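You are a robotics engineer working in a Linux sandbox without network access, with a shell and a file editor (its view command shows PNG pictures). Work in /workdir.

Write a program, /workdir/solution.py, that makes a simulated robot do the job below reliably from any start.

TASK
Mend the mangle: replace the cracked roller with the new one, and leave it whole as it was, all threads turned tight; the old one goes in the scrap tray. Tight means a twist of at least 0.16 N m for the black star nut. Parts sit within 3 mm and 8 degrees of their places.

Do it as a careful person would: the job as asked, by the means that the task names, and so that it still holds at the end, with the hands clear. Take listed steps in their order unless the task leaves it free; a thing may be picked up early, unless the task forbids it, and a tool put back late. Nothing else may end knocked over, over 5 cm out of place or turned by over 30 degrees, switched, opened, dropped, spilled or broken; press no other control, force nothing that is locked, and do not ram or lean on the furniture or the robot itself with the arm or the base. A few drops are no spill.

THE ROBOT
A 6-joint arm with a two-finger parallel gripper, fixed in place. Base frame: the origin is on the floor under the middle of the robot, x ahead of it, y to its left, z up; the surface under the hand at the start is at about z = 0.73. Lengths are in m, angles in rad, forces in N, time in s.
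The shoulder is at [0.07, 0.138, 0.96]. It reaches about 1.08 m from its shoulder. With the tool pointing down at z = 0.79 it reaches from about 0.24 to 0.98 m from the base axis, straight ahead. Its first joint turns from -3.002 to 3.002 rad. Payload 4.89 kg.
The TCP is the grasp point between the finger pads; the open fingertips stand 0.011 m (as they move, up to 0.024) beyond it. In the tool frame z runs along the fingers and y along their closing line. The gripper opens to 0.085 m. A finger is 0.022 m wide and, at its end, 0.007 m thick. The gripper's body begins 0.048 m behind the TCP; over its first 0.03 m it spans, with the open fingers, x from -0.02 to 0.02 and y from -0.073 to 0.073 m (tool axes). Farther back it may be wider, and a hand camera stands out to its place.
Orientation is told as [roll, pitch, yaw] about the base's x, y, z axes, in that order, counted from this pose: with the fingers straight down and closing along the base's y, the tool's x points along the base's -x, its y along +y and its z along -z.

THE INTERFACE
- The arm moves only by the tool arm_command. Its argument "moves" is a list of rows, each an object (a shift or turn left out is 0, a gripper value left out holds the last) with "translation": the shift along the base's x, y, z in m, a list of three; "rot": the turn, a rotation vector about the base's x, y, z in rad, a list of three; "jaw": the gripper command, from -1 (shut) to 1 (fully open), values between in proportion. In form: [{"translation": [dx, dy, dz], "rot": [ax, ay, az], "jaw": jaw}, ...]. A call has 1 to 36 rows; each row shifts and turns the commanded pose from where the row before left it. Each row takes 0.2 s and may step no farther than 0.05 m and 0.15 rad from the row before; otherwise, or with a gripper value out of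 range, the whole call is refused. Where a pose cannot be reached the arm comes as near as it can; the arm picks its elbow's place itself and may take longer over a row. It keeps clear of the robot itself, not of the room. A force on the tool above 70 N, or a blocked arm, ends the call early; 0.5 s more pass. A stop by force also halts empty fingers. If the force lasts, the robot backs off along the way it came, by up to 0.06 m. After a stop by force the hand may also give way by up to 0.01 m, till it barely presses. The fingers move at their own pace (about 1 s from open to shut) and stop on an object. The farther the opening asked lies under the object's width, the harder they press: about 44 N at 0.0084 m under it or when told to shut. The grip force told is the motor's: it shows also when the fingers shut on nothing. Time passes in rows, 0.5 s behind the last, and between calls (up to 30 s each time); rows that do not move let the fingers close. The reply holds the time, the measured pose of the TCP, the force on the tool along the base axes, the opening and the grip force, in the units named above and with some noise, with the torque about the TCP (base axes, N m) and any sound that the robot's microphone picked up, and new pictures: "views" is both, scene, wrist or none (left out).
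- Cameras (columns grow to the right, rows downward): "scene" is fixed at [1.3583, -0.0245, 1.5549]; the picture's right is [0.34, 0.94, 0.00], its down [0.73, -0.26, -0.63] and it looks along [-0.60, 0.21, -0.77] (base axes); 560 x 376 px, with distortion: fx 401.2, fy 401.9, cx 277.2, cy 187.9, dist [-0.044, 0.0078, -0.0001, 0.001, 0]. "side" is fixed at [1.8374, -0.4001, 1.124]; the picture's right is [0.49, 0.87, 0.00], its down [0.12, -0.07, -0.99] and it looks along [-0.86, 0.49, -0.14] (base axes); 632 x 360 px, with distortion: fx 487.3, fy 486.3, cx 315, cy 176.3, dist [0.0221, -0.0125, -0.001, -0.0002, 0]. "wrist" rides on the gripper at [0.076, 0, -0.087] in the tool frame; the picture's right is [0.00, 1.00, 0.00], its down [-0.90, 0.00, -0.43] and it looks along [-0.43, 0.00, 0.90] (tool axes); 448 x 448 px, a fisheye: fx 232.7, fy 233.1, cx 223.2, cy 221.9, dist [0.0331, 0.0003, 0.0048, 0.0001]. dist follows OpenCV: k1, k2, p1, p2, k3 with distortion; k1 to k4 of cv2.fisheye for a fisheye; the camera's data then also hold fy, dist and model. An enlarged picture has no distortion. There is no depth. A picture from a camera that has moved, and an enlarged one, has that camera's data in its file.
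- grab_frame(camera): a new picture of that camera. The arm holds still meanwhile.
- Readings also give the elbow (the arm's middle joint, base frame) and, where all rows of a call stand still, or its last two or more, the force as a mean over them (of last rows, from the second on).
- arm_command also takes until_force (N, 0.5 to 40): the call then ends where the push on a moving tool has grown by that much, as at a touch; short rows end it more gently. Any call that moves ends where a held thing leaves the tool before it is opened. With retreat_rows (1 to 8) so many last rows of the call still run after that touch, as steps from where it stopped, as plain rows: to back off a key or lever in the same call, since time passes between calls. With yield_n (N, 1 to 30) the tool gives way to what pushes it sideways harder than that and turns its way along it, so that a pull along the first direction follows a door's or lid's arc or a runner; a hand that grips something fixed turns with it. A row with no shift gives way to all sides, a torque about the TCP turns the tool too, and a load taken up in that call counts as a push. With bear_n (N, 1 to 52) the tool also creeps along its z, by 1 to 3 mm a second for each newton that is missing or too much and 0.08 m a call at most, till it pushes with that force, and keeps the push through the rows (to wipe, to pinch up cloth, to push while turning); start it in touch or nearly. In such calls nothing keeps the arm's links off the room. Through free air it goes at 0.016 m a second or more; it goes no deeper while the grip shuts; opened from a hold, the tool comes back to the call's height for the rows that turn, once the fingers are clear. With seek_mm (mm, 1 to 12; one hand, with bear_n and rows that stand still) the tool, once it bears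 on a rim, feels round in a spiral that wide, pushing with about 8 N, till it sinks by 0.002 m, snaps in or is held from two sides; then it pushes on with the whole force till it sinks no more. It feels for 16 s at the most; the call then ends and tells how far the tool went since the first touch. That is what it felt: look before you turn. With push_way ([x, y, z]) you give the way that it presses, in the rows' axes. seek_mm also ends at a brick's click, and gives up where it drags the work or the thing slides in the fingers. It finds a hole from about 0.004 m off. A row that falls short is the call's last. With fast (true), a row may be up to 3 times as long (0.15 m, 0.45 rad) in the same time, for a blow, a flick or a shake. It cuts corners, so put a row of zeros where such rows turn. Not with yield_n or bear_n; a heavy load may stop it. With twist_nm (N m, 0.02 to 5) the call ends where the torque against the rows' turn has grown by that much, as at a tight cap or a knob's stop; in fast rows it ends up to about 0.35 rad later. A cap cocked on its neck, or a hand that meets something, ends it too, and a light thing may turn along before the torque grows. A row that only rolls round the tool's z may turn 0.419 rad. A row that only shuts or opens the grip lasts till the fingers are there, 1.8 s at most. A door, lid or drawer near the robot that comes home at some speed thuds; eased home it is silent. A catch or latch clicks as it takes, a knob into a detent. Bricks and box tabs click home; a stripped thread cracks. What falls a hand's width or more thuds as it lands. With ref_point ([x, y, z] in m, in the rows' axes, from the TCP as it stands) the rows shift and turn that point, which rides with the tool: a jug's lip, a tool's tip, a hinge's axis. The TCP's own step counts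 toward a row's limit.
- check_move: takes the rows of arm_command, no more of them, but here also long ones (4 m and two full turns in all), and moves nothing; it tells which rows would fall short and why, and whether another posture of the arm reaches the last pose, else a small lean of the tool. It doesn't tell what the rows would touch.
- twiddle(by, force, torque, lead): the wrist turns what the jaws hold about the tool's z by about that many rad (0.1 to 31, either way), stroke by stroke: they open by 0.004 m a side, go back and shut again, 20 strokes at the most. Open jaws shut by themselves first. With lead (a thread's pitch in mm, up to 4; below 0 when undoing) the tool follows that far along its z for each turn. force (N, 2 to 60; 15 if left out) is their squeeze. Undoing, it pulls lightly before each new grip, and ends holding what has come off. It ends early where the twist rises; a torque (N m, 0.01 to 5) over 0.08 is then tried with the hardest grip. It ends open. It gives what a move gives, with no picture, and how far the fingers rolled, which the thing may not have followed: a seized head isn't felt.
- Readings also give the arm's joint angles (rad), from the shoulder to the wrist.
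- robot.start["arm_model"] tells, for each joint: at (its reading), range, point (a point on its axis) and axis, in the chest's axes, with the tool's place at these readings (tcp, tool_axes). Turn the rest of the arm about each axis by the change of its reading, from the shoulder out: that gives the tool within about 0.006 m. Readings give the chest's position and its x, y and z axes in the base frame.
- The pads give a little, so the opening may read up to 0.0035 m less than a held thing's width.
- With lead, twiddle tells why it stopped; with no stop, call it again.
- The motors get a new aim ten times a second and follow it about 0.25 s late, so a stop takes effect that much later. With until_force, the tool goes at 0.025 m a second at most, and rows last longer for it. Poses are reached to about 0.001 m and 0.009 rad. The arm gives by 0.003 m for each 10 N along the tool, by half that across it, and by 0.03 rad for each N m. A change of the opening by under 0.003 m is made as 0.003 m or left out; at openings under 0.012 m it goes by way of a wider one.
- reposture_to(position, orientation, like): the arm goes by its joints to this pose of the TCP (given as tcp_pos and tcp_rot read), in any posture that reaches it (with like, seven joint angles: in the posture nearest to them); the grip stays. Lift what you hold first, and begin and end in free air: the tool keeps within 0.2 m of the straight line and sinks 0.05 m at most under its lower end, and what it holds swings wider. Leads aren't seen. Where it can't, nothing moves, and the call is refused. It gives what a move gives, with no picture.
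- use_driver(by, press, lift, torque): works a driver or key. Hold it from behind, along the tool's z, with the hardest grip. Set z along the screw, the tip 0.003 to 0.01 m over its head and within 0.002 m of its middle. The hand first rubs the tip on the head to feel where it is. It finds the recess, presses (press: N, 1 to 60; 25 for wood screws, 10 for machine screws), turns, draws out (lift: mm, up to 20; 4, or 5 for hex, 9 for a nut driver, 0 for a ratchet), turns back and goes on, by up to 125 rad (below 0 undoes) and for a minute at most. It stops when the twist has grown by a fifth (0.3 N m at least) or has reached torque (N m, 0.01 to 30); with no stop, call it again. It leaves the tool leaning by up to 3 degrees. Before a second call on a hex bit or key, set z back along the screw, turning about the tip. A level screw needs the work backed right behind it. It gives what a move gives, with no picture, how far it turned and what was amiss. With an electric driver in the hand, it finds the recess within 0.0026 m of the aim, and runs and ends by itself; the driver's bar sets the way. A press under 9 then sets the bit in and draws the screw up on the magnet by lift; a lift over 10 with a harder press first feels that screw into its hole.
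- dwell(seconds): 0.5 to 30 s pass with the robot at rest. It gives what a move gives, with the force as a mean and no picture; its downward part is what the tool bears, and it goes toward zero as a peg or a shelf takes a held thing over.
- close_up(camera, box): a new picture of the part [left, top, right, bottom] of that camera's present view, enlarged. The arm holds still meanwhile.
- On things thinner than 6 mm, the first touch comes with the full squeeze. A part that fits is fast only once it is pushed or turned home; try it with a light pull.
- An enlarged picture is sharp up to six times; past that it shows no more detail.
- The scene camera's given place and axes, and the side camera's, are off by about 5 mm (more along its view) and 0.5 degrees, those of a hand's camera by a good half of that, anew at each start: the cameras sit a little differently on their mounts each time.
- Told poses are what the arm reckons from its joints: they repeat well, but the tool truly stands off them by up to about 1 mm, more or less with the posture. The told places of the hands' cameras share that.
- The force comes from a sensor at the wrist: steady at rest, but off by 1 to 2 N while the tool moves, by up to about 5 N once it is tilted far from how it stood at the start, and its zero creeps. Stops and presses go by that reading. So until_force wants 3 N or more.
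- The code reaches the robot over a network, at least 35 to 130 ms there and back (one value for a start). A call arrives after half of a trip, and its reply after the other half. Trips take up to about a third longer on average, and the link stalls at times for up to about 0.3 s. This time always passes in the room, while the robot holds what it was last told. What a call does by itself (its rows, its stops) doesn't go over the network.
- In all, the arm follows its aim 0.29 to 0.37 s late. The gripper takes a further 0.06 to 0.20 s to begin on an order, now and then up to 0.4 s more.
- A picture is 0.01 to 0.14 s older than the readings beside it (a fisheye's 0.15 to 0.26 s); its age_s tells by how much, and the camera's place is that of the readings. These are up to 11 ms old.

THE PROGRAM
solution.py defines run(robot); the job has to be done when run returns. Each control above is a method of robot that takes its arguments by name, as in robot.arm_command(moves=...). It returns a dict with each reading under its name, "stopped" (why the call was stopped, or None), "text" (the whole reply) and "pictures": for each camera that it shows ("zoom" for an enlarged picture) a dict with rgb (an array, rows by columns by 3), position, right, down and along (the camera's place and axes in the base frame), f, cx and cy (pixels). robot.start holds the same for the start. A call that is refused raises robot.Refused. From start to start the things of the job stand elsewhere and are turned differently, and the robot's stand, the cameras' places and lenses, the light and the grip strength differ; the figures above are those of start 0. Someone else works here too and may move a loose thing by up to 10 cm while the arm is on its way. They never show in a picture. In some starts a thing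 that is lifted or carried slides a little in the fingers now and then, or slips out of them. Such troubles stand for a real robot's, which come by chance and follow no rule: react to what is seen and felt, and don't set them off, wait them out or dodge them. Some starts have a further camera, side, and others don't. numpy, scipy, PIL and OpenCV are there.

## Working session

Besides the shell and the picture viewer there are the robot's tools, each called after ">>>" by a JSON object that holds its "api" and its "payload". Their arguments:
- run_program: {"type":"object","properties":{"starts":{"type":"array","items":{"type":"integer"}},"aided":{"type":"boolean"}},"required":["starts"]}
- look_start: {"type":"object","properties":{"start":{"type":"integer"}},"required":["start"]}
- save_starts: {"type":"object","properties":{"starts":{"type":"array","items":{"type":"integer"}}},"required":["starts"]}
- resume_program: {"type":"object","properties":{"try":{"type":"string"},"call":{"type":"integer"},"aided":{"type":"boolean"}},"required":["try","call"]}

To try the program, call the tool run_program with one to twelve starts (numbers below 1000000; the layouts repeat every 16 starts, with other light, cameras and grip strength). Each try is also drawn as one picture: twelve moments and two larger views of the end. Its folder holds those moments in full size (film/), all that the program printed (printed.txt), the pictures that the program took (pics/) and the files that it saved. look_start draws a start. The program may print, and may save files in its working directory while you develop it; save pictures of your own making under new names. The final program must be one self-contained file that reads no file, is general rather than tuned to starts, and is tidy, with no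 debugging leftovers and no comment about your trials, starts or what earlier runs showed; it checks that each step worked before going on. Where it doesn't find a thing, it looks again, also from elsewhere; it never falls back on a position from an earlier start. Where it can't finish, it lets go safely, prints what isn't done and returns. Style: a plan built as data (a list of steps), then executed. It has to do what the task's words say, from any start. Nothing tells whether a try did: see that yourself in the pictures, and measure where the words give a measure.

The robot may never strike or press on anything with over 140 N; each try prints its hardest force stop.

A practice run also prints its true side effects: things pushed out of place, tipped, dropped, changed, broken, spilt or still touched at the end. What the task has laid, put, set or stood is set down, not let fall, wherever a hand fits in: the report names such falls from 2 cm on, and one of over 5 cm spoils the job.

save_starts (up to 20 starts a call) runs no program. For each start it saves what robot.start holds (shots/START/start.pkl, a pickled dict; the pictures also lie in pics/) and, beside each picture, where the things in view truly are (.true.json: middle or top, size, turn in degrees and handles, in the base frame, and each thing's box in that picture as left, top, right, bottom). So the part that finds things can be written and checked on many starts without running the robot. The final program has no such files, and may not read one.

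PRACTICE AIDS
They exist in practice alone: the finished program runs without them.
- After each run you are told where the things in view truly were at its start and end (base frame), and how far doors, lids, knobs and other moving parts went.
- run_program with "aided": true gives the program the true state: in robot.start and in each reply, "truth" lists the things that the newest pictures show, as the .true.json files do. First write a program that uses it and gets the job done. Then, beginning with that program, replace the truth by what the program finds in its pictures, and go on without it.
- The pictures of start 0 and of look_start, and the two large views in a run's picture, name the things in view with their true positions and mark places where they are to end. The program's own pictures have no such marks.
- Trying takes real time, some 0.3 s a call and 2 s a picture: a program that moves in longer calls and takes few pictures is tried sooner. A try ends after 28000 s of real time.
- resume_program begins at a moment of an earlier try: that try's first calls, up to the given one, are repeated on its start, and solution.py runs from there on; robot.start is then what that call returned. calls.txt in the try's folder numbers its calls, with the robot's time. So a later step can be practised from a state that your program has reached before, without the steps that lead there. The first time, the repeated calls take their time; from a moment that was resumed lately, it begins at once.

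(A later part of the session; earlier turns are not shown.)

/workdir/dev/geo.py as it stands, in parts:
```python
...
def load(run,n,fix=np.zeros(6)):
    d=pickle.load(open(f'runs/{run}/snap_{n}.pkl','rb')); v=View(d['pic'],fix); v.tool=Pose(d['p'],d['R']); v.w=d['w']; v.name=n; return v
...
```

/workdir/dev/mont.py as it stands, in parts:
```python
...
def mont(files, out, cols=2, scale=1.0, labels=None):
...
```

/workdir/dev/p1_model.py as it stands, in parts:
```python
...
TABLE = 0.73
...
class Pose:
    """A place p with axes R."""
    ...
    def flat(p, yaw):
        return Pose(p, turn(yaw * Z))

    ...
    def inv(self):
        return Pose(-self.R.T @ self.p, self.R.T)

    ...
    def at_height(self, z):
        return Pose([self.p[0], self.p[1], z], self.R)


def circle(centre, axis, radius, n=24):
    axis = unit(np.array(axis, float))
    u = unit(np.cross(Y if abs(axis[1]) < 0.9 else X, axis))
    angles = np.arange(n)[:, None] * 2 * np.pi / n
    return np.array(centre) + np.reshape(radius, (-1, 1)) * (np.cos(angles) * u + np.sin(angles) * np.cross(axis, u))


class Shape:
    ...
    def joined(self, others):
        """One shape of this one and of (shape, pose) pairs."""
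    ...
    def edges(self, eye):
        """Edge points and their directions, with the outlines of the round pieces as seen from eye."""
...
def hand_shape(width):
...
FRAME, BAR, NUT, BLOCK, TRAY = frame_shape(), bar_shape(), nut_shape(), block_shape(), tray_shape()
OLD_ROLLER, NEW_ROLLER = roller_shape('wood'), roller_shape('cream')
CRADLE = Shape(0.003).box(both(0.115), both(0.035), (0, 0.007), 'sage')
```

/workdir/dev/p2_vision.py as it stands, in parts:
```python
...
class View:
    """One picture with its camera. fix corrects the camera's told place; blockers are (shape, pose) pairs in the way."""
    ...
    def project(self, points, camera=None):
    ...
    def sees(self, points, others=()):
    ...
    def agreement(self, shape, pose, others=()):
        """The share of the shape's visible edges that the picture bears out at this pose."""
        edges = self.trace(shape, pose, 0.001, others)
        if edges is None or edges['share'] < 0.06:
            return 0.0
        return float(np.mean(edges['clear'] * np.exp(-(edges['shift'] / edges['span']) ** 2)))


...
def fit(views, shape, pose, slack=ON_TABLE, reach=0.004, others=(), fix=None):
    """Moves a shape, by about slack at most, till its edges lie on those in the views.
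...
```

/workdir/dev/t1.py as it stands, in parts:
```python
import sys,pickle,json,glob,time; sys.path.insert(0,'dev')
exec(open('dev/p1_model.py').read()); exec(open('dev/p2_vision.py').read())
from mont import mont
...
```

```bash
cd /workdir/dev; cat lib0.py; cat e5.py; cat mont.py; cat snaps.py; ls ../runs/005_start5 | head -60; ls ../runs/007_start5; cat ../runs/007_start5/printed.txt | head -80 | cut -c1-220
```

```text
import numpy as np, cv2, pickle
from scipy.spatial.transform import Rotation as Rot
np.set_printoptions(precision=4, suppress=True, linewidth=150)
R0=np.diag([-1.,1.,-1.])
def rmat(rpy): return Rot.from_euler('xyz',rpy).as_matrix()@R0
def down(yaw): return rmat([0,0,yaw])
class Arm:
    def __init__(s,robot):
        s.robot=robot; s.take(robot.start); s.jaw=1.0; s.n=0
    def take(s,r):
        s.r=r
        if 'tcp_pos' in r:
            s.p=np.array(r['tcp_pos']); s.R=rmat(r['tcp_rot'])
        return r
    def rows(s,p,R=None,step=0.045,rstep=0.14,jaw=None):
        R=s.R if R is None else R
        d=np.asarray(p)-s.p; w=Rot.from_matrix(R@s.R.T).as_rotvec()
        n=int(max(1,np.ceil(np.linalg.norm(d)/step),np.ceil(np.linalg.norm(w)/rstep)))
        row={'translation':(d/n).tolist(),'rot':(w/n).tolist()}
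        if jaw is not None: row['jaw']=jaw
        return [dict(row) for _ in range(n)]
    def go(s,p,R=None,step=0.045,jaw=None,**k):
        rows=s.rows(p,R,step,jaw=jaw)
        while rows:
            r=s.take(s.robot.arm_command(moves=rows[:36],**k)); rows=rows[36:]
            if r['stopped']: break
        s.log('go %s'%np.round(p,4)); return r
    def rel(s,d,step=0.045,**k): return s.go(s.p+np.array(d),None,step,**k)
    def grip(s,w,n=1):
        j=float(np.clip(w/0.085*2-1,-1,1))
        r=s.take(s.robot.arm_command(moves=[{'jaw':j}]*n)); s.log('grip %.4f'%w); return r
    def log(s,m=''):
        r=s.r; print(m,'| t',r['t'],'p',r['tcp_pos'],'rot',r['tcp_rot'],'F',r['wrist_force'],'M',r['moment'],'w',r['gripper_width'],r['grasp_force'],'q6',r['joint angles'][6],'stop',r['stopped'])
    def snap(s,name,cam='wrist',box=None):
        r=s.robot.grab_frame(camera=cam) if box is None else s.robot.close_up(camera=cam,box=box)
        pic=r['pictures'][cam if box is None else 'zoom']
        pickle.dump(dict(pic=pic,p=s.p,R=s.R,truth=r.get('truth'),w=s.r['gripper_width']),open('snap_%s.pkl'%name,'wb'))
        return r
def things(r,name): return [t for t in r['truth'] if t['name']==name]
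import time
def brief(rr,*names):
    for n in names:
        for t in things(rr,n): print('    ',n,t.get('centre'),t.get('yaw'),t.get('tilt'))
def zoom_at(a,name,P,half=0.04):
    # zoom of the wrist camera around the world point P
    C=a.p+a.R@np.array([0.0765,0,-0.0865]); A=np.array([[0,1,0],[-0.903,0,-0.429],[-0.429,0,0.903]])@a.R.T
    v=A@(np.asarray(P)-C); th=np.arctan2(np.hypot(v[0],v[1]),v[2]); td=th*(1+0.0331*th**2+0.0048*th**6)
    uv=np.array([223.2,221.9])+232.7*td*v[:2]/max(np.hypot(v[0],v[1]),1e-9); h=232.7*half/np.linalg.norm(v)
    box=[int(max(0,uv[0]-h)),int(max(0,uv[1]-h)),int(min(448,uv[0]+h)),int(min(448,uv[1]+h))]
    return a.snap(name,box=box)
def run(robot):
    a=Arm(robot)
    def log(m=''):
        r=a.r; print(m,np.round((np.array(r['tcp_pos'])-ref[0])*1000,1),r['tcp_rot'],'F',r['wrist_force'],'M',r['moment'],'w',r['gripper_width'],(r['stopped'] or '')[:60], r.get('sound',''))
    a.log=lambda m='':None
    O=np.array([0.7646,0.1611,0]); Z=np.array([0,0,1.]); X=np.array([1.,0,0]); Y=np.array([0,1.,0]); ref=[O]
    def cmd(rows,**k): return a.take(robot.arm_command(moves=rows,**k))
    def fine(p,R,n=3):
        a.go(p,R)
        for i in range(n):
            log('  fine')
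            if np.linalg.norm(a.p-p)<0.0004 and np.linalg.norm(Rot.from_matrix(R@a.R.T).as_rotvec())<0.004: break
            a.go(p,R)
    def lower(z0,z1,step=0.003):
        for k in range(int((z0-z1)/step/3+.99)):
            cmd([{'translation':[0,0,-step]}]*3,until_force=6); log('  low')
            if a.r['stopped']: break
    def pick(p,yaw):
        a.grip(0.05); a.go([p[0],p[1],0.9],down(yaw)); a.go(np.array(p)+0.03*Z,down(yaw)); a.go(p,down(yaw),step=0.015); a.grip(0); ref[0]=np.array(p); log('pick'); a.go([p[0],p[1],0.9])
    def release(n):
        a.grip(0.045); a.rel([0,0,0.06]); brief(a.snap(n),n)
    pick([0.8818,0.3857,0.770],-0.54); ref[0]=O
    a.go(O+0.9*Z,down(0)); fine(O+0.83*Z,down(0)); lower(0.83,0.795); release('new roller')
    for p,s in (([0.7109,-0.0494,0.769],-1),([0.8112,-0.0494,0.769],1)):
        pick(p,0.0); ref[0]=T=O+s*0.095*X+(0.0012*(X+Y) if s>0 else 0)
        a.go(T+0.9*Z,down(0)); fine(T+0.856*Z,down(0)); lower(0.856,0.83); release('pressure block')
    pick([0.7594,0.0605,0.756],0.0056); ref[0]=O
    a.go(O+0.9*Z,down(0)); fine(O+0.889*Z,down(0)); lower(0.889,0.845); release('wooden spring bar')
    for p,s in (([0.645,0.0003,0.758],-1),([0.771,-0.0235,0.758],1)):
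        pick(p,0.0); ref[0]=T=O+s*0.12*X
        a.go(T+0.9*Z,down(0)); a.go(T+0.9*Z,down(1.4)); a.go(T+0.9*Z,down(2.8)); fine(T+0.892*Z,down(2.8)); lower(0.892,0.862,0.002); brief(a.snap('n'),'black star nut')
        if s>0:
            a.grip(0.04); brief(a.snap('n'),'black star nut'); a.grip(0)
        for k in range(9):
            cmd([{'rot':[0,0,-0.4],'translation':[0,0,-0.00125*0.4/6.283]}]*14,twist_nm=0.1); log('stroke')
            if k<2 or a.r['stopped']: brief(a.snap('n'),'black star nut')
            if a.r['stopped']: break
            a.grip(0.04); cmd([{'rot':[0,0,0.4]}]*14+[{'jaw':-1}])
        a.grip(0.04); a.go(a.p,down(0.3)); a.go(a.p,down(1.4)); a.grip(0)
        for k in range(25 if s>0 else 12):
            cmd([{'rot':[0,0,-0.05]}]); log('  tight')
            if s<0 and a.r['moment'][2]>0.3: break
        cmd([{'rot':[0,0,0.02]}]); log('back')
        release('black star nut'); a.go(a.p,down(0))
    print(a.r['text'])
    a.go(O+0.9*Z,down(0)); a.go(O+0.837*Z,down(0),step=0.02); a.grip(0); ref[0]=O
    for k in range(6): cmd([{'translation':[0,0,0.003]}]); log('lift')
    brief(a.snap('m'),'mangle')
    a.go(a.p-0.05*X,down(0.4),step=0.01); log('moved'); brief(a.snap('m'),'mangle')
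    for k in range(6): cmd([{'translation':[0,0,-0.003]}]); log('set')
    release('mangle')
import sys, cv2, numpy as np
def mont(files, out, cols=2, scale=1.0, labels=None):
    ims=[cv2.imread(f) if isinstance(f,str) else f for f in files]
    ims=[cv2.resize(i,None,fx=scale,fy=scale,interpolation=cv2.INTER_AREA if scale<1 else cv2.INTER_CUBIC) if scale!=1 else i.copy() for i in ims]
    h=max(i.shape[0] for i in ims); w=max(i.shape[1] for i in ims)
    rows=(len(ims)+cols-1)//cols
    M=np.zeros((rows*h,cols*w,3),np.uint8)
    for k,i in enumerate(ims):
        if labels: cv2.putText(i,str(labels[k]),(3,14),cv2.FONT_HERSHEY_SIMPLEX,0.5,(0,255,255),1)
        r,c=divmod(k,cols); M[r*h:r*h+i.shape[0],c*w:c*w+i.shape[1]]=i
    cv2.imwrite(out,M)
if __name__=='__main__':
    mont(sys.argv[4:],sys.argv[1],int(sys.argv[2]),float(sys.argv[3]),labels=[f.split('/')[-3][-8:]+'/'+f.split('/')[-1][:-4] for f in sys.argv[4:]])
import sys,pickle,cv2
from mont import mont
run=sys.argv[1]; out=sys.argv[2]; cols=int(sys.argv[3]); sc=float(sys.argv[4])
names=sys.argv[5:]
mont([pickle.load(open(f'runs/{run}/snap_{n}.pkl','rb'))['pic']['rgb'][:,:,::-1] for n in names],out,cols,sc,labels=names)
calls.txt
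film
film.png
pics
printed.txt
snap_bar_table.pkl
snap_bare.pkl
snap_bare_top-1.pkl
snap_bare_top1.pkl
snap_barhole.pkl
snap_blk-1.pkl
snap_blk1.pkl
snap_blk_table-1.pkl
snap_blk_table1.pkl
snap_blktop.pkl
snap_cal0.pkl
snap_cal1.pkl
snap_cal2.pkl
snap_cal3.pkl
snap_cal4.pkl
snap_calw0.pkl
snap_calw1.pkl
snap_calw2.pkl
snap_calw3.pkl
snap_calw4.pkl
snap_heldbar.pkl
snap_heldblk-1.pkl
snap_heldblk1.pkl
snap_heldnut.pkl
snap_heldroller.pkl
snap_nut_table.pkl
snap_roller_in.pkl
snap_roller_in_top.pkl
snap_tray.pkl
snap_u.pkl
solution.py
calls.txt
film
film.png
pics
printed.txt
snap_black star nut.pkl
snap_m.pkl
snap_mangle.pkl
snap_n.pkl
snap_new roller.pkl
snap_pressure block.pkl
snap_wooden spring bar.pkl
solution.py
pick [ 0.9 -0.4  0.1] [0.004, 0.002, -0.545] F [0.8, 0.3, -0.8] M [0.1, 0.07, -0.09] w 0.0296  
  fine [  0.1   0.3 830. ] [-0.001, -0.003, -0.001] F [0.8, -0.1, -3.1] M [0.02, 0.11, 0.0] w 0.0296  
  low [  0.6   0.4 821.2] [-0.001, -0.003, -0.001] F [0.1, -0.5, -3.1] M [0.09, 0.0, 0.0] w 0.0296  
  low [  0.5   0.2 811.7] [-0.001, -0.003, -0.001] F [0.8, -0.2, -3.6] M [0.03, 0.09, -0.02] w 0.0296  
  low [  0.4  -0.1 803.3] [-0.002, 0.0, -0.002] F [0.7, -0.4, -2.8] M [0.06, 0.17, 0.0] w 0.0296  
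  low [  0.4  -0.1 803.2] [-0.002, -0.002, -0.002] F [0.8, -0.6, -2.7] M [0.09, 0.12, 0.01] w 0.0296 stopped in row 3: the force on the tool changed by as much a 
     new roller [0.765, 0.161, 0.79] 0.0 1
pick [-0.2  0.6  0. ] [-0.002, 0.0, -0.004] F [0.3, -0.5, -0.2] M [0.09, 0.04, 0.0] w 0.0319  
  fine [  0.4  -0.4 855.9] [0.0, 0.002, -0.003] F [0.1, -0.2, -1.3] M [0.04, 0.01, 0.0] w 0.0319  
  fine [  0.4  -0.6 856.4] [0.005, -0.005, 0.003] F [0.4, 0.2, -0.8] M [-0.01, 0.03, 0.0] w 0.0319  
  fine [ -0.1   0.2 856.2] [0.0, 0.002, 0.002] F [0.5, -0.3, -1.0] M [0.05, 0.07, -0.01] w 0.0319  
  low [ -0.1   0.6 847.4] [0.0, 0.002, 0.002] F [0.5, -0.1, -0.6] M [0.03, 0.05, 0.0] w 0.0319  
  low [ -0.1   0.3 838.8] [0.0, 0.002, 0.002] F [-0.2, -0.4, 1.4] M [0.04, 0.08, 0.0] w 0.0319  
  low [ -0.2   0.4 838.8] [0.0, 0.002, 0.002] F [0.5, -0.4, -0.2] M [0.06, 0.05, 0.0] w 0.0319 stopped in row 3: the force on the tool changed by as much a 
     pressure block [0.669, 0.16, 0.813] 0.0 6
     pressure block [0.811, -0.05, 0.743] 0.0 0
pick [ 0.  -0.7  0.6] [0.005, 0.002, -0.007] F [-0.3, 0.7, 1.8] M [-0.03, -0.01, -0.02] w 0.0319  
  fine [  0.4   0.9 855.4] [-0.002, 0.0, 0.002] F [0.0, -0.4, -0.3] M [0.07, -0.02, -0.02] w 0.0319  
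  fine [ -0.5   0.2 856.5] [-0.002, 0.0, 0.002] F [0.5, -0.4, -0.8] M [0.07, 0.06, -0.02] w 0.0319  
  fine [  1.   -0.2 855.5] [-0.002, 0.0, 0.002] F [0.8, 0.3, -0.9] M [-0.03, 0.08, -0.01] w 0.0319  
  low [ -0.5   0.1 847.4] [0.004, 0.004, -0.005] F [0.7, -0.5, -0.7] M [0.07, 0.08, 0.01] w 0.0319  
  low [ -0.5  -1.  839.1] [0.0, 0.002, -0.005] F [0.8, -3.0, 0.3] M [-0.1, 0.07, 0.04] w 0.0319  
  low [ -0.4  -1.  839.1] [0.0, 0.003, -0.005] F [0.9, -0.7, -0.2] M [0.01, 0.08, 0.01] w 0.0319 stopped in row 3: the force on the tool changed by as much a 
     pressure block [0.669, 0.16, 0.813] 0.0 6
     pressure block [0.859, 0.16, 0.812] 0.0 6
pick [-0.4 -0.3 -0.4] [-0.002, -0.004, 0.005] F [0.6, -0.3, -0.3] M [0.05, 0.06, 0.0] w 0.0279  
  fine [ -0.3  -0.4 888.7] [-0.002, 0.002, -0.002] F [0.5, -0.2, -1.2] M [0.04, 0.06, 0.0] w 0.0279  
  fine [  0.9   0.3 889.7] [-0.002, 0.002, -0.002] F [0.3, -0.3, -1.3] M [0.05, 0.03, -0.01] w 0.0279  
  fine [ -0.8   0.2 889.3] [0.003, -0.005, 0.007] F [0.6, -0.7, -1.9] M [0.11, 0.07, -0.01] w 0.0279  
  low [  0.   -0.4 879.6] [-0.002, 0.001, -0.002] F [0.7, -0.7, -1.5] M [0.1, 0.09, 0.0] w 0.0279  
  low [  0.1  -0.4 870.2] [-0.002, 0.001, -0.002] F [0.2, -0.3, -1.2] M [0.06, 0.02, -0.02] w 0.0279  
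  low [  0.1  -0.3 860.9] [-0.002, 0.001, -0.002] F [0.8, -0.4, -1.4] M [0.08, 0.1, -0.01] w 0.0279  
  low [ -0.1  -0.3 852.2] [-0.002, 0.001, -0.002] F [0.7, -0.4, -1.3] M [0.06, 0.09, 0.0] w 0.0279  
  low [  0.3  -0.1 851.2] [-0.001, -0.002, -0.002] F [0.6, -0.6, -0.2] M [0.11, -0.05, 0.0] w 0.0279 stopped in row 3: the force on the tool changed by as much a 
     wooden spring bar [0.765, 0.16, 0.832] 0.0 1
pick [0.4 0.3 0.7] [0.0, 0.002, 0.002] F [0.4, 0.0, -0.5] M [0.01, 0.05, -0.01] w 0.03  
  fine [  0.1   0.  891. ] [-0.002, -0.001, 2.8] F [-0.2, -0.1, -1.3] M [0.03, -0.04, 0.0] w 0.03  
  fine [  0.    0.3 892. ] [0.01, 0.0, 2.799] F [0.0, -0.2, -1.1] M [0.05, -0.01, -0.01] w 0.03  
  fine [  0.1   0.2 892.3] [-0.005, -0.002, 2.8] F [0.2, 0.2, -0.9] M [0.0, 0.01, -0.02] w 0.03  
  low [  0.   -0.3 885.9] [-0.003, -0.002, 2.8] F [-0.5, 0.8, -0.4] M [0.06, 0.03, -0.01] w 0.03  
  low [  0.1  -0.4 879.7] [0.002, 0.003, 2.8] F [0.2, -0.3, -0.5] M [0.06, 0.04, 0.0] w 0.03  
  low [ -0.5  -0.1 874.3] [0.0, 0.001, 2.8] F [0.4, 0.1, -0.5] M [0.05, 0.1, 0.0] w 0.03 stopped in row 3: the force on the tool changed by as much a 
     black star nut [0.645, 0.161, 0.854] 11.0 0
     black star nut [0.771, -0.024, 0.738] 77.0 0
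stroke [ -0.3  -0.7 873. ] [0.002, -0.002, -2.798] F [0.4, 0.7, -1.4] M [0.06, 0.13, 0.03] w 0.03  
     black star nut [0.645, 0.161, 0.853] 51.0 0
     black star nut [0.771, -0.024, 0.738] 77.0 0
stroke [ -0.1  -0.2 872.5] [0.009, 0.0, -2.803] F [0.2, 0.6, 2.1] M [-0.01, 0.01, 0.02] w 0.0296  
     black star nut [0.645, 0.161, 0.852] 90.0 0
     black star nut [0.771, -0.024, 0.738] 77.0 0
stroke [  0.   -0.3 870.7] [-0.002, 0.001, -2.801] F [0.6, 0.2, 1.9] M [0.05, 0.15, 0.02] w 0.0293  
stroke [  0.   -0.6 868.8] [0.003, -0.003, -2.803] F [0.4, -0.2, -0.8] M [0.08, 0.07, 0.01] w 0.03  
stroke [  0.1  -0.2 867.7] [0.005, 0.0, -2.796] F [0.4, 0.1, -0.6] M [0.03, 0.0, 0.03] w 0.0296  
stroke [ -0.1  -0.5 866.9] [0.0, -0.002, -2.798] F [0.6, 0.6, 1.5] M [0.1, 0.12, 0.02] w 0.0289  
stroke [ -0.2  -0.5 864.7] [0.003, 0.0, -2.798] F [0.1, 0.7, -0.8] M [-0.01, 0.05, 0.02] w 0.0296  
stroke [  0.2  -0.1 863.1] [0.0, -0.002, -1.693] F [1.0, 0.2, -1.0] M [0.09, 0.0, -0.31] w 0.03 stopped in row 13: the torque grew by the amount asked; the  
     black star nut [0.645, 0.161, 0.845] 52.0 0
     black star nut [0.771, -0.024, 0.738] 77.0 0
  tight [  0.3   0.  863.9] [0.0, 0.0, 1.363] F [0.8, -0.2, -0.7] M [0.02, 0.03, 0.37] w 0.03  
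back [  0.2   0.  863.9] [0.0, 0.0, 1.365] F [0.4, 0.2, -0.9] M [0.01, 0.01, -0.19] w 0.03  
     black star nut [0.645, 0.161, 0.845] 52.0 0
     black star nut [0.771, -0.024, 0.738] 77.0 0
pick [-0.3  0.6  0.4] [-0.004, -0.006, -0.007] F [0.7, -0.1, -0.8] M [0.04, 0.09, 0.0] w 0.0293  
  fine [ -0.2  -0.7 891.5] [-0.002, -0.004, 2.805] F [0.4, 0.2, -1.0] M [-0.01, 0.04, -0.02] w 0.0293  
  fine [  0.7  -0.2 892.6] [-0.002, -0.004, 2.805] F [0.7, 0.0, -1.0] M [0.0, 0.09, -0.03] w 0.0293  
  fine [ -0.9   0.3 891.5] [-0.003, 0.009, 2.796] F [0.7, 0.0, -1.1] M [0.02, 0.07, -0.01] w 0.0293  
  low [  0.6   0.1 886.1] [-0.002, -0.004, 2.796] F [0.5, 0.1, -0.8] M [0.01, 0.06, -0.02] w 0.0293  
  low [  0.6   0.1 880.3] [-0.002, -0.004, 2.796] F [0.5, 0.1, -0.9] M [-0.02, 0.04, -0.01] w 0.0293  
  low [  0.4  -0.2 874.1] [0.0, -0.004, 2.796] F [0.8, -0.3, -0.3] M [-0.02, 0.07, 0.01] w 0.0293 stopped in row 3: the force on the tool changed by as much a 
     black star nut [0.645, 0.161, 0.845] 52.0 0
     black star nut [0.885, 0.161, 0.854] -123.0 0
     black star nut [0.645, 0.161, 0.845] 52.0 0
     black star nut [0.885, 0.161, 0.854] -123.0 0
stroke [  0.6  -0.2 873. ] [0.007, -0.002, -2.799] F [1.0, -0.2, -0.9] M [-0.03, 0.03, 0.01] w 0.0293  
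     black star nut [0.645, 0.161, 0.845] 52.0 0
     black star nut [0.885, 0.161, 0.853] -84.0 0
stroke [  0.3   0.1 871.8] [0.002, -0.004, -2.801] F [0.7, 0.2, -1.2] M [-0.04, 0.05, 0.02] w 0.03  
     black star nut [0.645, 0.161, 0.845] 52.0 0
     black star nut [0.885, 0.161, 0.852] -44.0 0
stroke [  0.2   0.  870.5] [-0.002, -0.002, -2.799] F [0.1, 0.1, 1.5] M [-0.04, 0.01, 0.01] w 0.03  
```

View /workdir/start0/pics/000_scene.png

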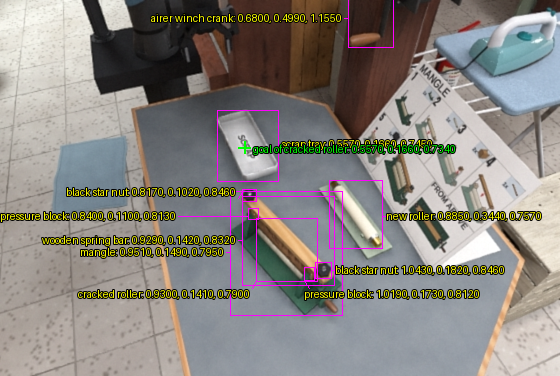

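```bash
cd /workdir; export PYTHONPATH=dev; python3 dev/snaps.py 005_start5 dev/m.png 4 1 calw0 calw2 heldnut heldbar heldblk-1 heldroller nut_table bar_table blk_table1 bare tray roller_in; python3 - <<'E'
import pickle,glob,numpy as np
np.set_printoptions(precision=4,suppress=True)
from scipy.spatial.transform import Rotation as Rot
for r in ('005_start5','006_start5'):
  for f in sorted(glob.glob(f'runs/{r}/snap_*.pkl')):
    s=pickle.load(open(f,'rb')); H=s['R']@np.diag([-1,1,-1])
    print(r[:3],f.split('snap_')[1][:-4],s['p'],Rot.from_matrix(H).as_euler('xyz').round(2),s['w'],s['pic']['rgb'].shape,round(s['pic']['f']),s['pic'].get('model'))
E
```

```text
005 bar_table [0.76   0.0605 0.806 ] [ 0. -0.  0.] 0.05 (448, 448, 3) 233 fisheye
005 bare [0.765  0.16   0.8903] [ 0.  0. -0.] 0.0847 (448, 448, 3) 233 fisheye
005 bare_top-1 [0.7451 0.1609 0.8902] [0. 0. 0.] 0.0847 (448, 448, 3) 613 None
005 bare_top1 [0.8905 0.16   0.8904] [-0.01  0.   -0.  ] 0.0847 (448, 448, 3) 742 None
005 barhole [0.8849 0.1596 0.9003] [0.   0.01 0.  ] 0.05 (448, 448, 3) 1211 None
005 blk-1 [0.6697 0.1602 0.89  ] [-0.01  0.    0.  ] 0.05 (448, 448, 3) 942 None
005 blk1 [0.8593 0.1604 0.8894] [-0.    0.01  0.  ] 0.05 (448, 448, 3) 941 None
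005 blk_table-1 [ 0.7095 -0.05    0.799 ] [ 0. -0.  0.] 0.05 (448, 448, 3) 994 None
005 blk_table1 [ 0.8104 -0.0495  0.8003] [0. 0. 0.] 0.05 (448, 448, 3) 996 None
005 blktop [0.746  0.1608 0.8901] [0.   0.01 0.  ] 0.05 (448, 448, 3) 688 None
005 cal0 [0.8845 0.1603 0.9005] [ 0.   -0.   -0.01] 0.05 (448, 448, 3) 1066 None
005 cal1 [0.8844 0.1605 0.9004] [-0.01  0.    1.57] 0.05 (448, 448, 3) 1052 None
005 cal2 [0.8843 0.1609 0.9006] [0.  0.  2.9] 0.05 (448, 448, 3) 1066 None
005 cal3 [0.8845 0.1606 0.9003] [ 0.   -0.   -1.57] 0.05 (448, 448, 3) 1063 None
005 cal4 [0.8846 0.1606 0.9003] [ 0.  -0.  -2.6] 0.05 (448, 448, 3) 1052 None
005 calw0 [0.8845 0.1603 0.9005] [ 0.   -0.   -0.01] 0.05 (448, 448, 3) 233 fisheye
005 calw1 [0.8844 0.1605 0.9004] [-0.01  0.    1.57] 0.05 (448, 448, 3) 233 fisheye
005 calw2 [0.8843 0.1609 0.9006] [0.  0.  2.9] 0.05 (448, 448, 3) 233 fisheye
005 calw3 [0.8845 0.1606 0.9003] [ 0.   -0.   -1.57] 0.05 (448, 448, 3) 233 fisheye
005 calw4 [0.8846 0.1606 0.9003] [ 0.  -0.  -2.6] 0.05 (448, 448, 3) 233 fisheye
005 heldbar [0.765  0.1617 0.9002] [ 0.01 -0.   -0.  ] 0.0279 (448, 448, 3) 233 fisheye
005 heldblk-1 [0.6693 0.1606 0.8887] [ 0.    0.01 -0.01] 0.0319 (448, 448, 3) 772 None
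005 heldblk1 [0.8594 0.1612 0.8884] [ 0. -0.  0.] 0.0319 (448, 448, 3) 772 None
005 heldnut [0.885  0.1607 0.9071] [-0.01  0.   -0.  ] 0.0289 (448, 448, 3) 898 None
005 heldroller [0.7646 0.1601 0.8878] [-0.  0. -0.] 0.0296 (448, 448, 3) 233 fisheye
005 nut_table [0.72   0.0004 0.8082] [ 0. -0.  0.] 0.05 (448, 448, 3) 1213 None
005 roller_in [0.7646 0.1609 0.89  ] [-0.    0.01  0.  ] 0.05 (448, 448, 3) 233 fisheye
005 roller_in_top [0.7449 0.1604 0.8894] [ 0. -0.  0.] 0.05 (448, 448, 3) 683 None
005 tray [0.5096 0.5202 0.8793] [-0. -0. -1.] 0.0448 (448, 448, 3) 233 fisheye
005 u [0.8846 0.161  0.8749] [0.   0.   2.72] 0.0289 (448, 448, 3) 233 fisheye
006 b0 [ 0.7097 -0.0499  0.8134] [-0.   -0.01 -1.57] 0.0847 (448, 448, 3) 1279 None
006 b1 [ 0.7108 -0.0099  0.8131] [-0.    0.6  -1.57] 0.0847 (448, 448, 3) 1159 None
006 b2 [ 0.6697 -0.0502  0.8136] [ 0.  -0.5 -0. ] 0.0847 (448, 448, 3) 1347 None
006 b3 [ 0.7103 -0.01    0.8122] [ 0.   -0.5  -1.57] 0.0847 (448, 448, 3) 1350 None
006 fw0 [0.8599 0.1608 0.8842] [-0.   -0.    1.57] 0.0847 (448, 448, 3) 233 fisheye
006 fw1 [0.6699 0.1606 0.8856] [0.   0.   1.57] 0.0847 (448, 448, 3) 233 fisheye
006 fw2 [0.67   0.1607 0.8847] [0.   0.   2.91] 0.0847 (448, 448, 3) 233 fisheye
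006 fw3 [0.8252 0.1596 0.8853] [0.  0.  2.9] 0.0847 (448, 448, 3) 233 fisheye
006 fw4 [0.825  0.1597 0.8854] [-0.  0.  0.] 0.0847 (448, 448, 3) 233 fisheye
006 fw5 [0.8599 0.1611 0.8851] [ 0.   -0.   -1.57] 0.0847 (448, 448, 3) 233 fisheye
006 fw6 [0.6702 0.1602 0.8853] [ 0.   -0.   -1.57] 0.0847 (448, 448, 3) 233 fisheye
006 fw7 [0.6701 0.1604 0.8852] [-0.  0. -0.] 0.0847 (448, 448, 3) 233 fisheye
006 fz0 [0.8599 0.1608 0.8842] [-0.   -0.    1.57] 0.0847 (448, 448, 3) 647 None
006 fz1 [0.6699 0.1606 0.8856] [0.   0.   1.57] 0.0847 (448, 448, 3) 653 None
006 fz2 [0.67   0.1607 0.8847] [0.   0.   2.91] 0.0847 (448, 448, 3) 661 None
006 fz7 [0.6701 0.1604 0.8852] [-0.  0. -0.] 0.0847 (448, 448, 3) 644 None
006 jaw30 [0.6505 0.3001 0.8901] [-0.01  0.    0.  ] 0.03 (448, 448, 3) 233 fisheye
006 jaw50 [0.6506 0.3001 0.8901] [-0.01  0.    0.  ] 0.05 (448, 448, 3) 233 fisheye
006 jaw85 [0.6505 0.3001 0.89  ] [-0.01  0.    0.  ] 0.0847 (448, 448, 3) 233 fisheye
006 new0 [0.8821 0.3858 0.8204] [ 0.   -0.   -0.54] 0.0847 (448, 448, 3) 233 fisheye
006 new1 [0.8822 0.3848 0.821 ] [ 0.   -0.    1.02] 0.0847 (448, 448, 3) 233 fisheye
006 parts [0.5999 0.0998 0.9204] [-0.  0. -0.] 0.0847 (448, 448, 3) 233 fisheye
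006 scene [0.5999 0.0998 0.9204] [-0.  0. -0.] 0.0847 (376, 560, 3) 377 radial
006 sceneblk [0.5999 0.0998 0.9204] [-0.  0. -0.] 0.0847 (375, 560, 3) 2938 None
006 sceneman [0.5999 0.0998 0.9204] [-0.  0. -0.] 0.0847 (375, 560, 3) 1478 None
006 side [0.5999 0.0998 0.9204] [-0.  0. -0.] 0.0847 (360, 632, 3) 487 radial
006 sideman [0.5999 0.0998 0.9204] [-0.  0. -0.] 0.0847 (357, 632, 3) 1218 None
006 tray0 [0.5096 0.5203 0.9206] [ 0.  0. -1.] 0.0847 (448, 448, 3) 233 fisheye
006 tray1 [0.5099 0.4696 0.9194] [ 0.  -0.   0.5] 0.0847 (448, 448, 3) 233 fisheyeTraceback (most recent call last):
  File "/workdir/dev/snaps.py", line 1, in <module>
    import sys,pickle,cv2
ModuleNotFoundError: No module named 'cv2'
```

View /workdir/dev/m.png

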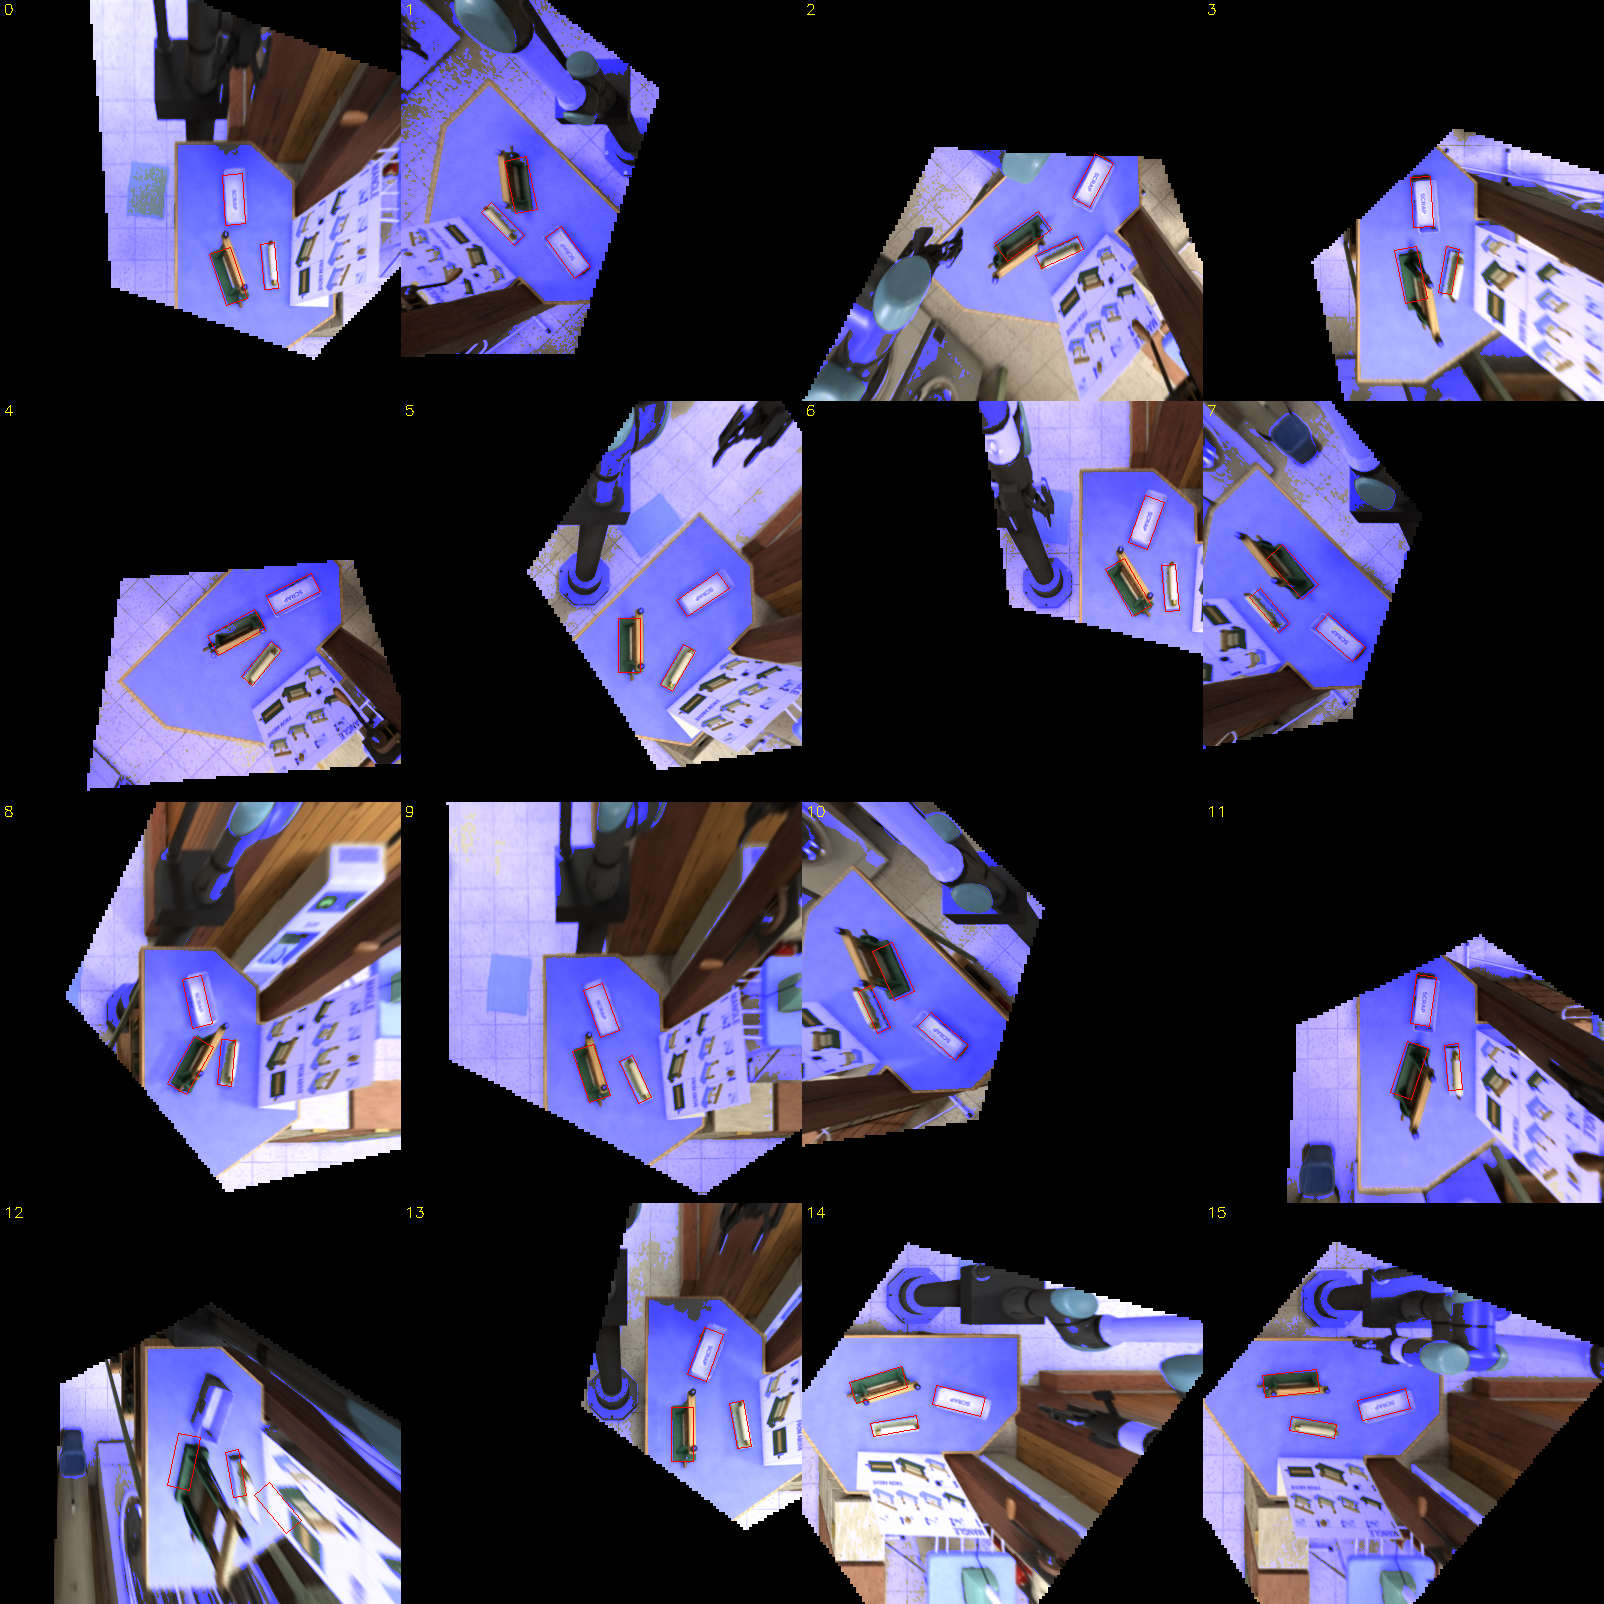

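```bash
cd /workdir; python3 dev/snaps.py 005_start5 dev/m.png 4 0.9 calw0 calw2 heldnut heldbar heldblk-1 heldroller nut_table bar_table blk_table1 bare tray roller_in
```

```text
(no output)
```

View /workdir/dev/m.png

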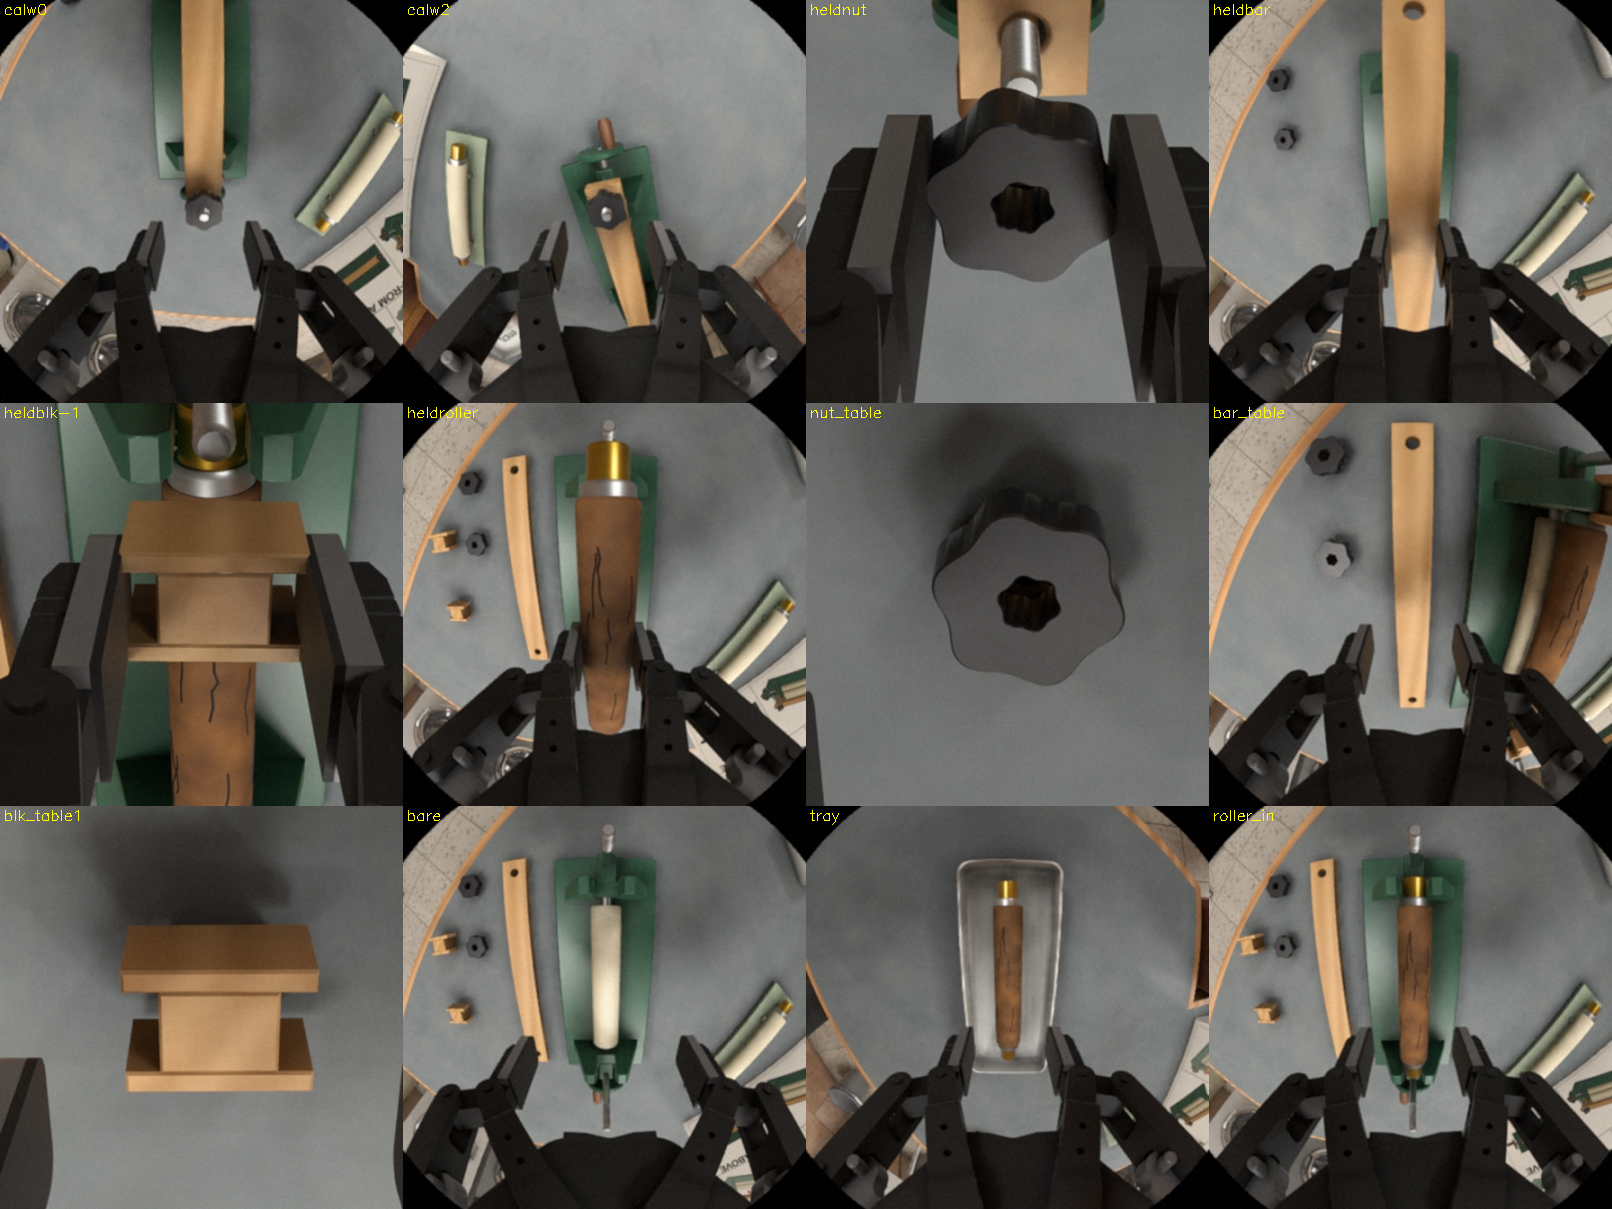

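```bash
cd /workdir; cat > dev/t2.py <<'E'
import sys,pickle,json,glob,time; sys.path.insert(0,'dev')
exec(open('dev/p1_model.py').read()); exec(open('dev/p2_vision.py').read())
from mont import mont
np.set_printoptions(precision=2,suppress=True,linewidth=160)
def load(run,n,fix=np.zeros(6)):
    s=pickle.load(open(f'runs/{run}/snap_{n}.pkl','rb')); H=Pose(s['p'],s['R']@np.diag([-1,1,-1]))
    v=View(s['pic'],fix,[(hand_shape(s['w']),H)]); v.H=H; v.truth=s['truth']; v.raw=s['pic']['rgb']; return v
def draw(v,items,sc=2):
    im=cv2.resize(np.ascontiguousarray(v.raw[:,:,::-1]),None,fx=sc,fy=sc,interpolation=cv2.INTER_CUBIC)
    for sh,p in items:
        pts,_=sh.edges(p.inv()(v.camera.p)); w=p(pts); k=v.sees(w,items)
        for u in v.project(w[k]): cv2.circle(im,tuple(np.round((u+0.5)*sc-0.5).astype(int)),1,(0,0,255),-1)
    return im
if __name__=='__main__':
    WHOLE=FRAME.joined([(BAR,Pose([0,0,.102])),(OLD_ROLLER,Pose([0,0,.06]))])
    for names in (['calw0','calw2'],['calw0','calw1','calw2','calw3','calw4']):
        vs=[load('005_start5',n) for n in names]; t=time.time()
        p,fix=fit(vs,WHOLE,Pose.flat([0.767,0.163,TABLE],0.02),reach=0.008,fix=np.zeros(6))
        print(names,p.p*1000,p.yaw,fix*1000,[round(v.agreement(WHOLE,p),2) for v in vs],time.time()-t)
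    vs=[load('006_start5','fw%d'%k) for k in range(8)]
    for ks in ((0,6),(2,4),(0,2,4,6),range(8)):
        p,fix=fit([vs[k] for k in ks],FRAME,Pose.flat([0.767,0.163,TABLE],0.02),reach=0.008,fix=np.zeros(6))
        print(ks,p.p*1000,p.yaw,fix*1000,[round(vs[k].agreement(FRAME,p),2) for k in ks])
    for k in range(8):
        v=load('006_start5','fw%d'%k,fix); q,_=fit([v],FRAME,Pose.flat([0.766,0.162,TABLE],0.01)); print(k,(q.p-p.p)*1000,(q.yaw-p.yaw)*1000)
    ims=[]
    SPARE=CRADLE.joined([(NEW_ROLLER,Pose([0,0,.027]))])
    for n in ('new0','new1'):
        v=load('006_start5',n,fix); q,_=fit([v],NEW_ROLLER,Pose.flat([0.882,0.3857,0.757],-0.54)); print(n,q.p,q.yaw,v.agreement(NEW_ROLLER,q)); ims.append(draw(v,[(SPARE,q.at_height(TABLE))]))
    for n in ('tray0','tray1'):
        v=load('006_start5',n,fix); q,_=fit([v],TRAY,Pose.flat([0.511,0.52,TABLE],-1.0)); print(n,q.p,q.yaw,v.agreement(TRAY,q)); ims.append(draw(v,[(TRAY,q)]))
    mont(ims,'dev/m.png',2,0.9)
E
python3 dev/t2.py
```

```text
['calw0', 'calw2'] [764.66 160.42 730.  ] 0.00047422191523151404 [-2.98  2.14  3.87 -2.85  3.89  3.73] [0.7, 0.7] 0.1502704620361328
['calw0', 'calw1', 'calw2', 'calw3', 'calw4'] [764.68 160.65 730.  ] 0.0008936849699619184 [-2.12  1.86  2.52 -6.46  0.47  1.46] [0.7, 0.65, 0.64, 0.58, 0.62] 0.41196107864379883
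(0, 6) [764.66 160.87 730.  ] 0.0032743020205102716 [-1.38  1.89  1.63 -6.86 -2.15  1.62] [0.65, 0.66]
(2, 4) [764.76 161.1  730.  ] 0.005060646117037662 [-1.11  1.54  2.29 -6.13 -1.99 -1.12] [0.64, 0.62]
(0, 2, 4, 6) [764.63 160.98 730.  ] 7.762715824409209e-05 [-1.77  1.49  2.2  -7.33 -0.78  3.96] [0.65, 0.64, 0.62, 0.67]
range(0, 8) [764.64 161.   730.  ] -0.0011948721711831493 [-1.8   1.17  2.25 -8.58 -0.74  4.08] [0.65, 0.68, 0.63, 0.64, 0.63, 0.64, 0.67, 0.69]
0 [ 0.15 -0.19 -0.  ] 2.159842617935339
1 [ 0.02 -0.07 -0.  ] 0.8523248001870545
2 [-0.01  0.01 -0.  ] 2.8637133526811613
3 [-0.38  0.12  0.  ] -2.561236579473497
4 [0.27 0.04 0.  ] -0.34291635600798065
5 [ 0.04  0.02 -0.  ] 2.049510603532171
6 [-0.13  0.17  0.  ] -1.5062588468672764
7 [ 0.27 -0.15  0.  ] -3.4407650718383667
new0 [0.88 0.39 0.76] -0.5397275026084287 0.7283441675888198
new1 [0.88 0.39 0.76] -0.5428444403772883 0.6857228052686432
tray0 [0.51 0.52 0.73] -1.000394756791292 0.9158918659825057
tray1 [0.51 0.52 0.73] -0.9987569023835923 0.8579078235060597
```

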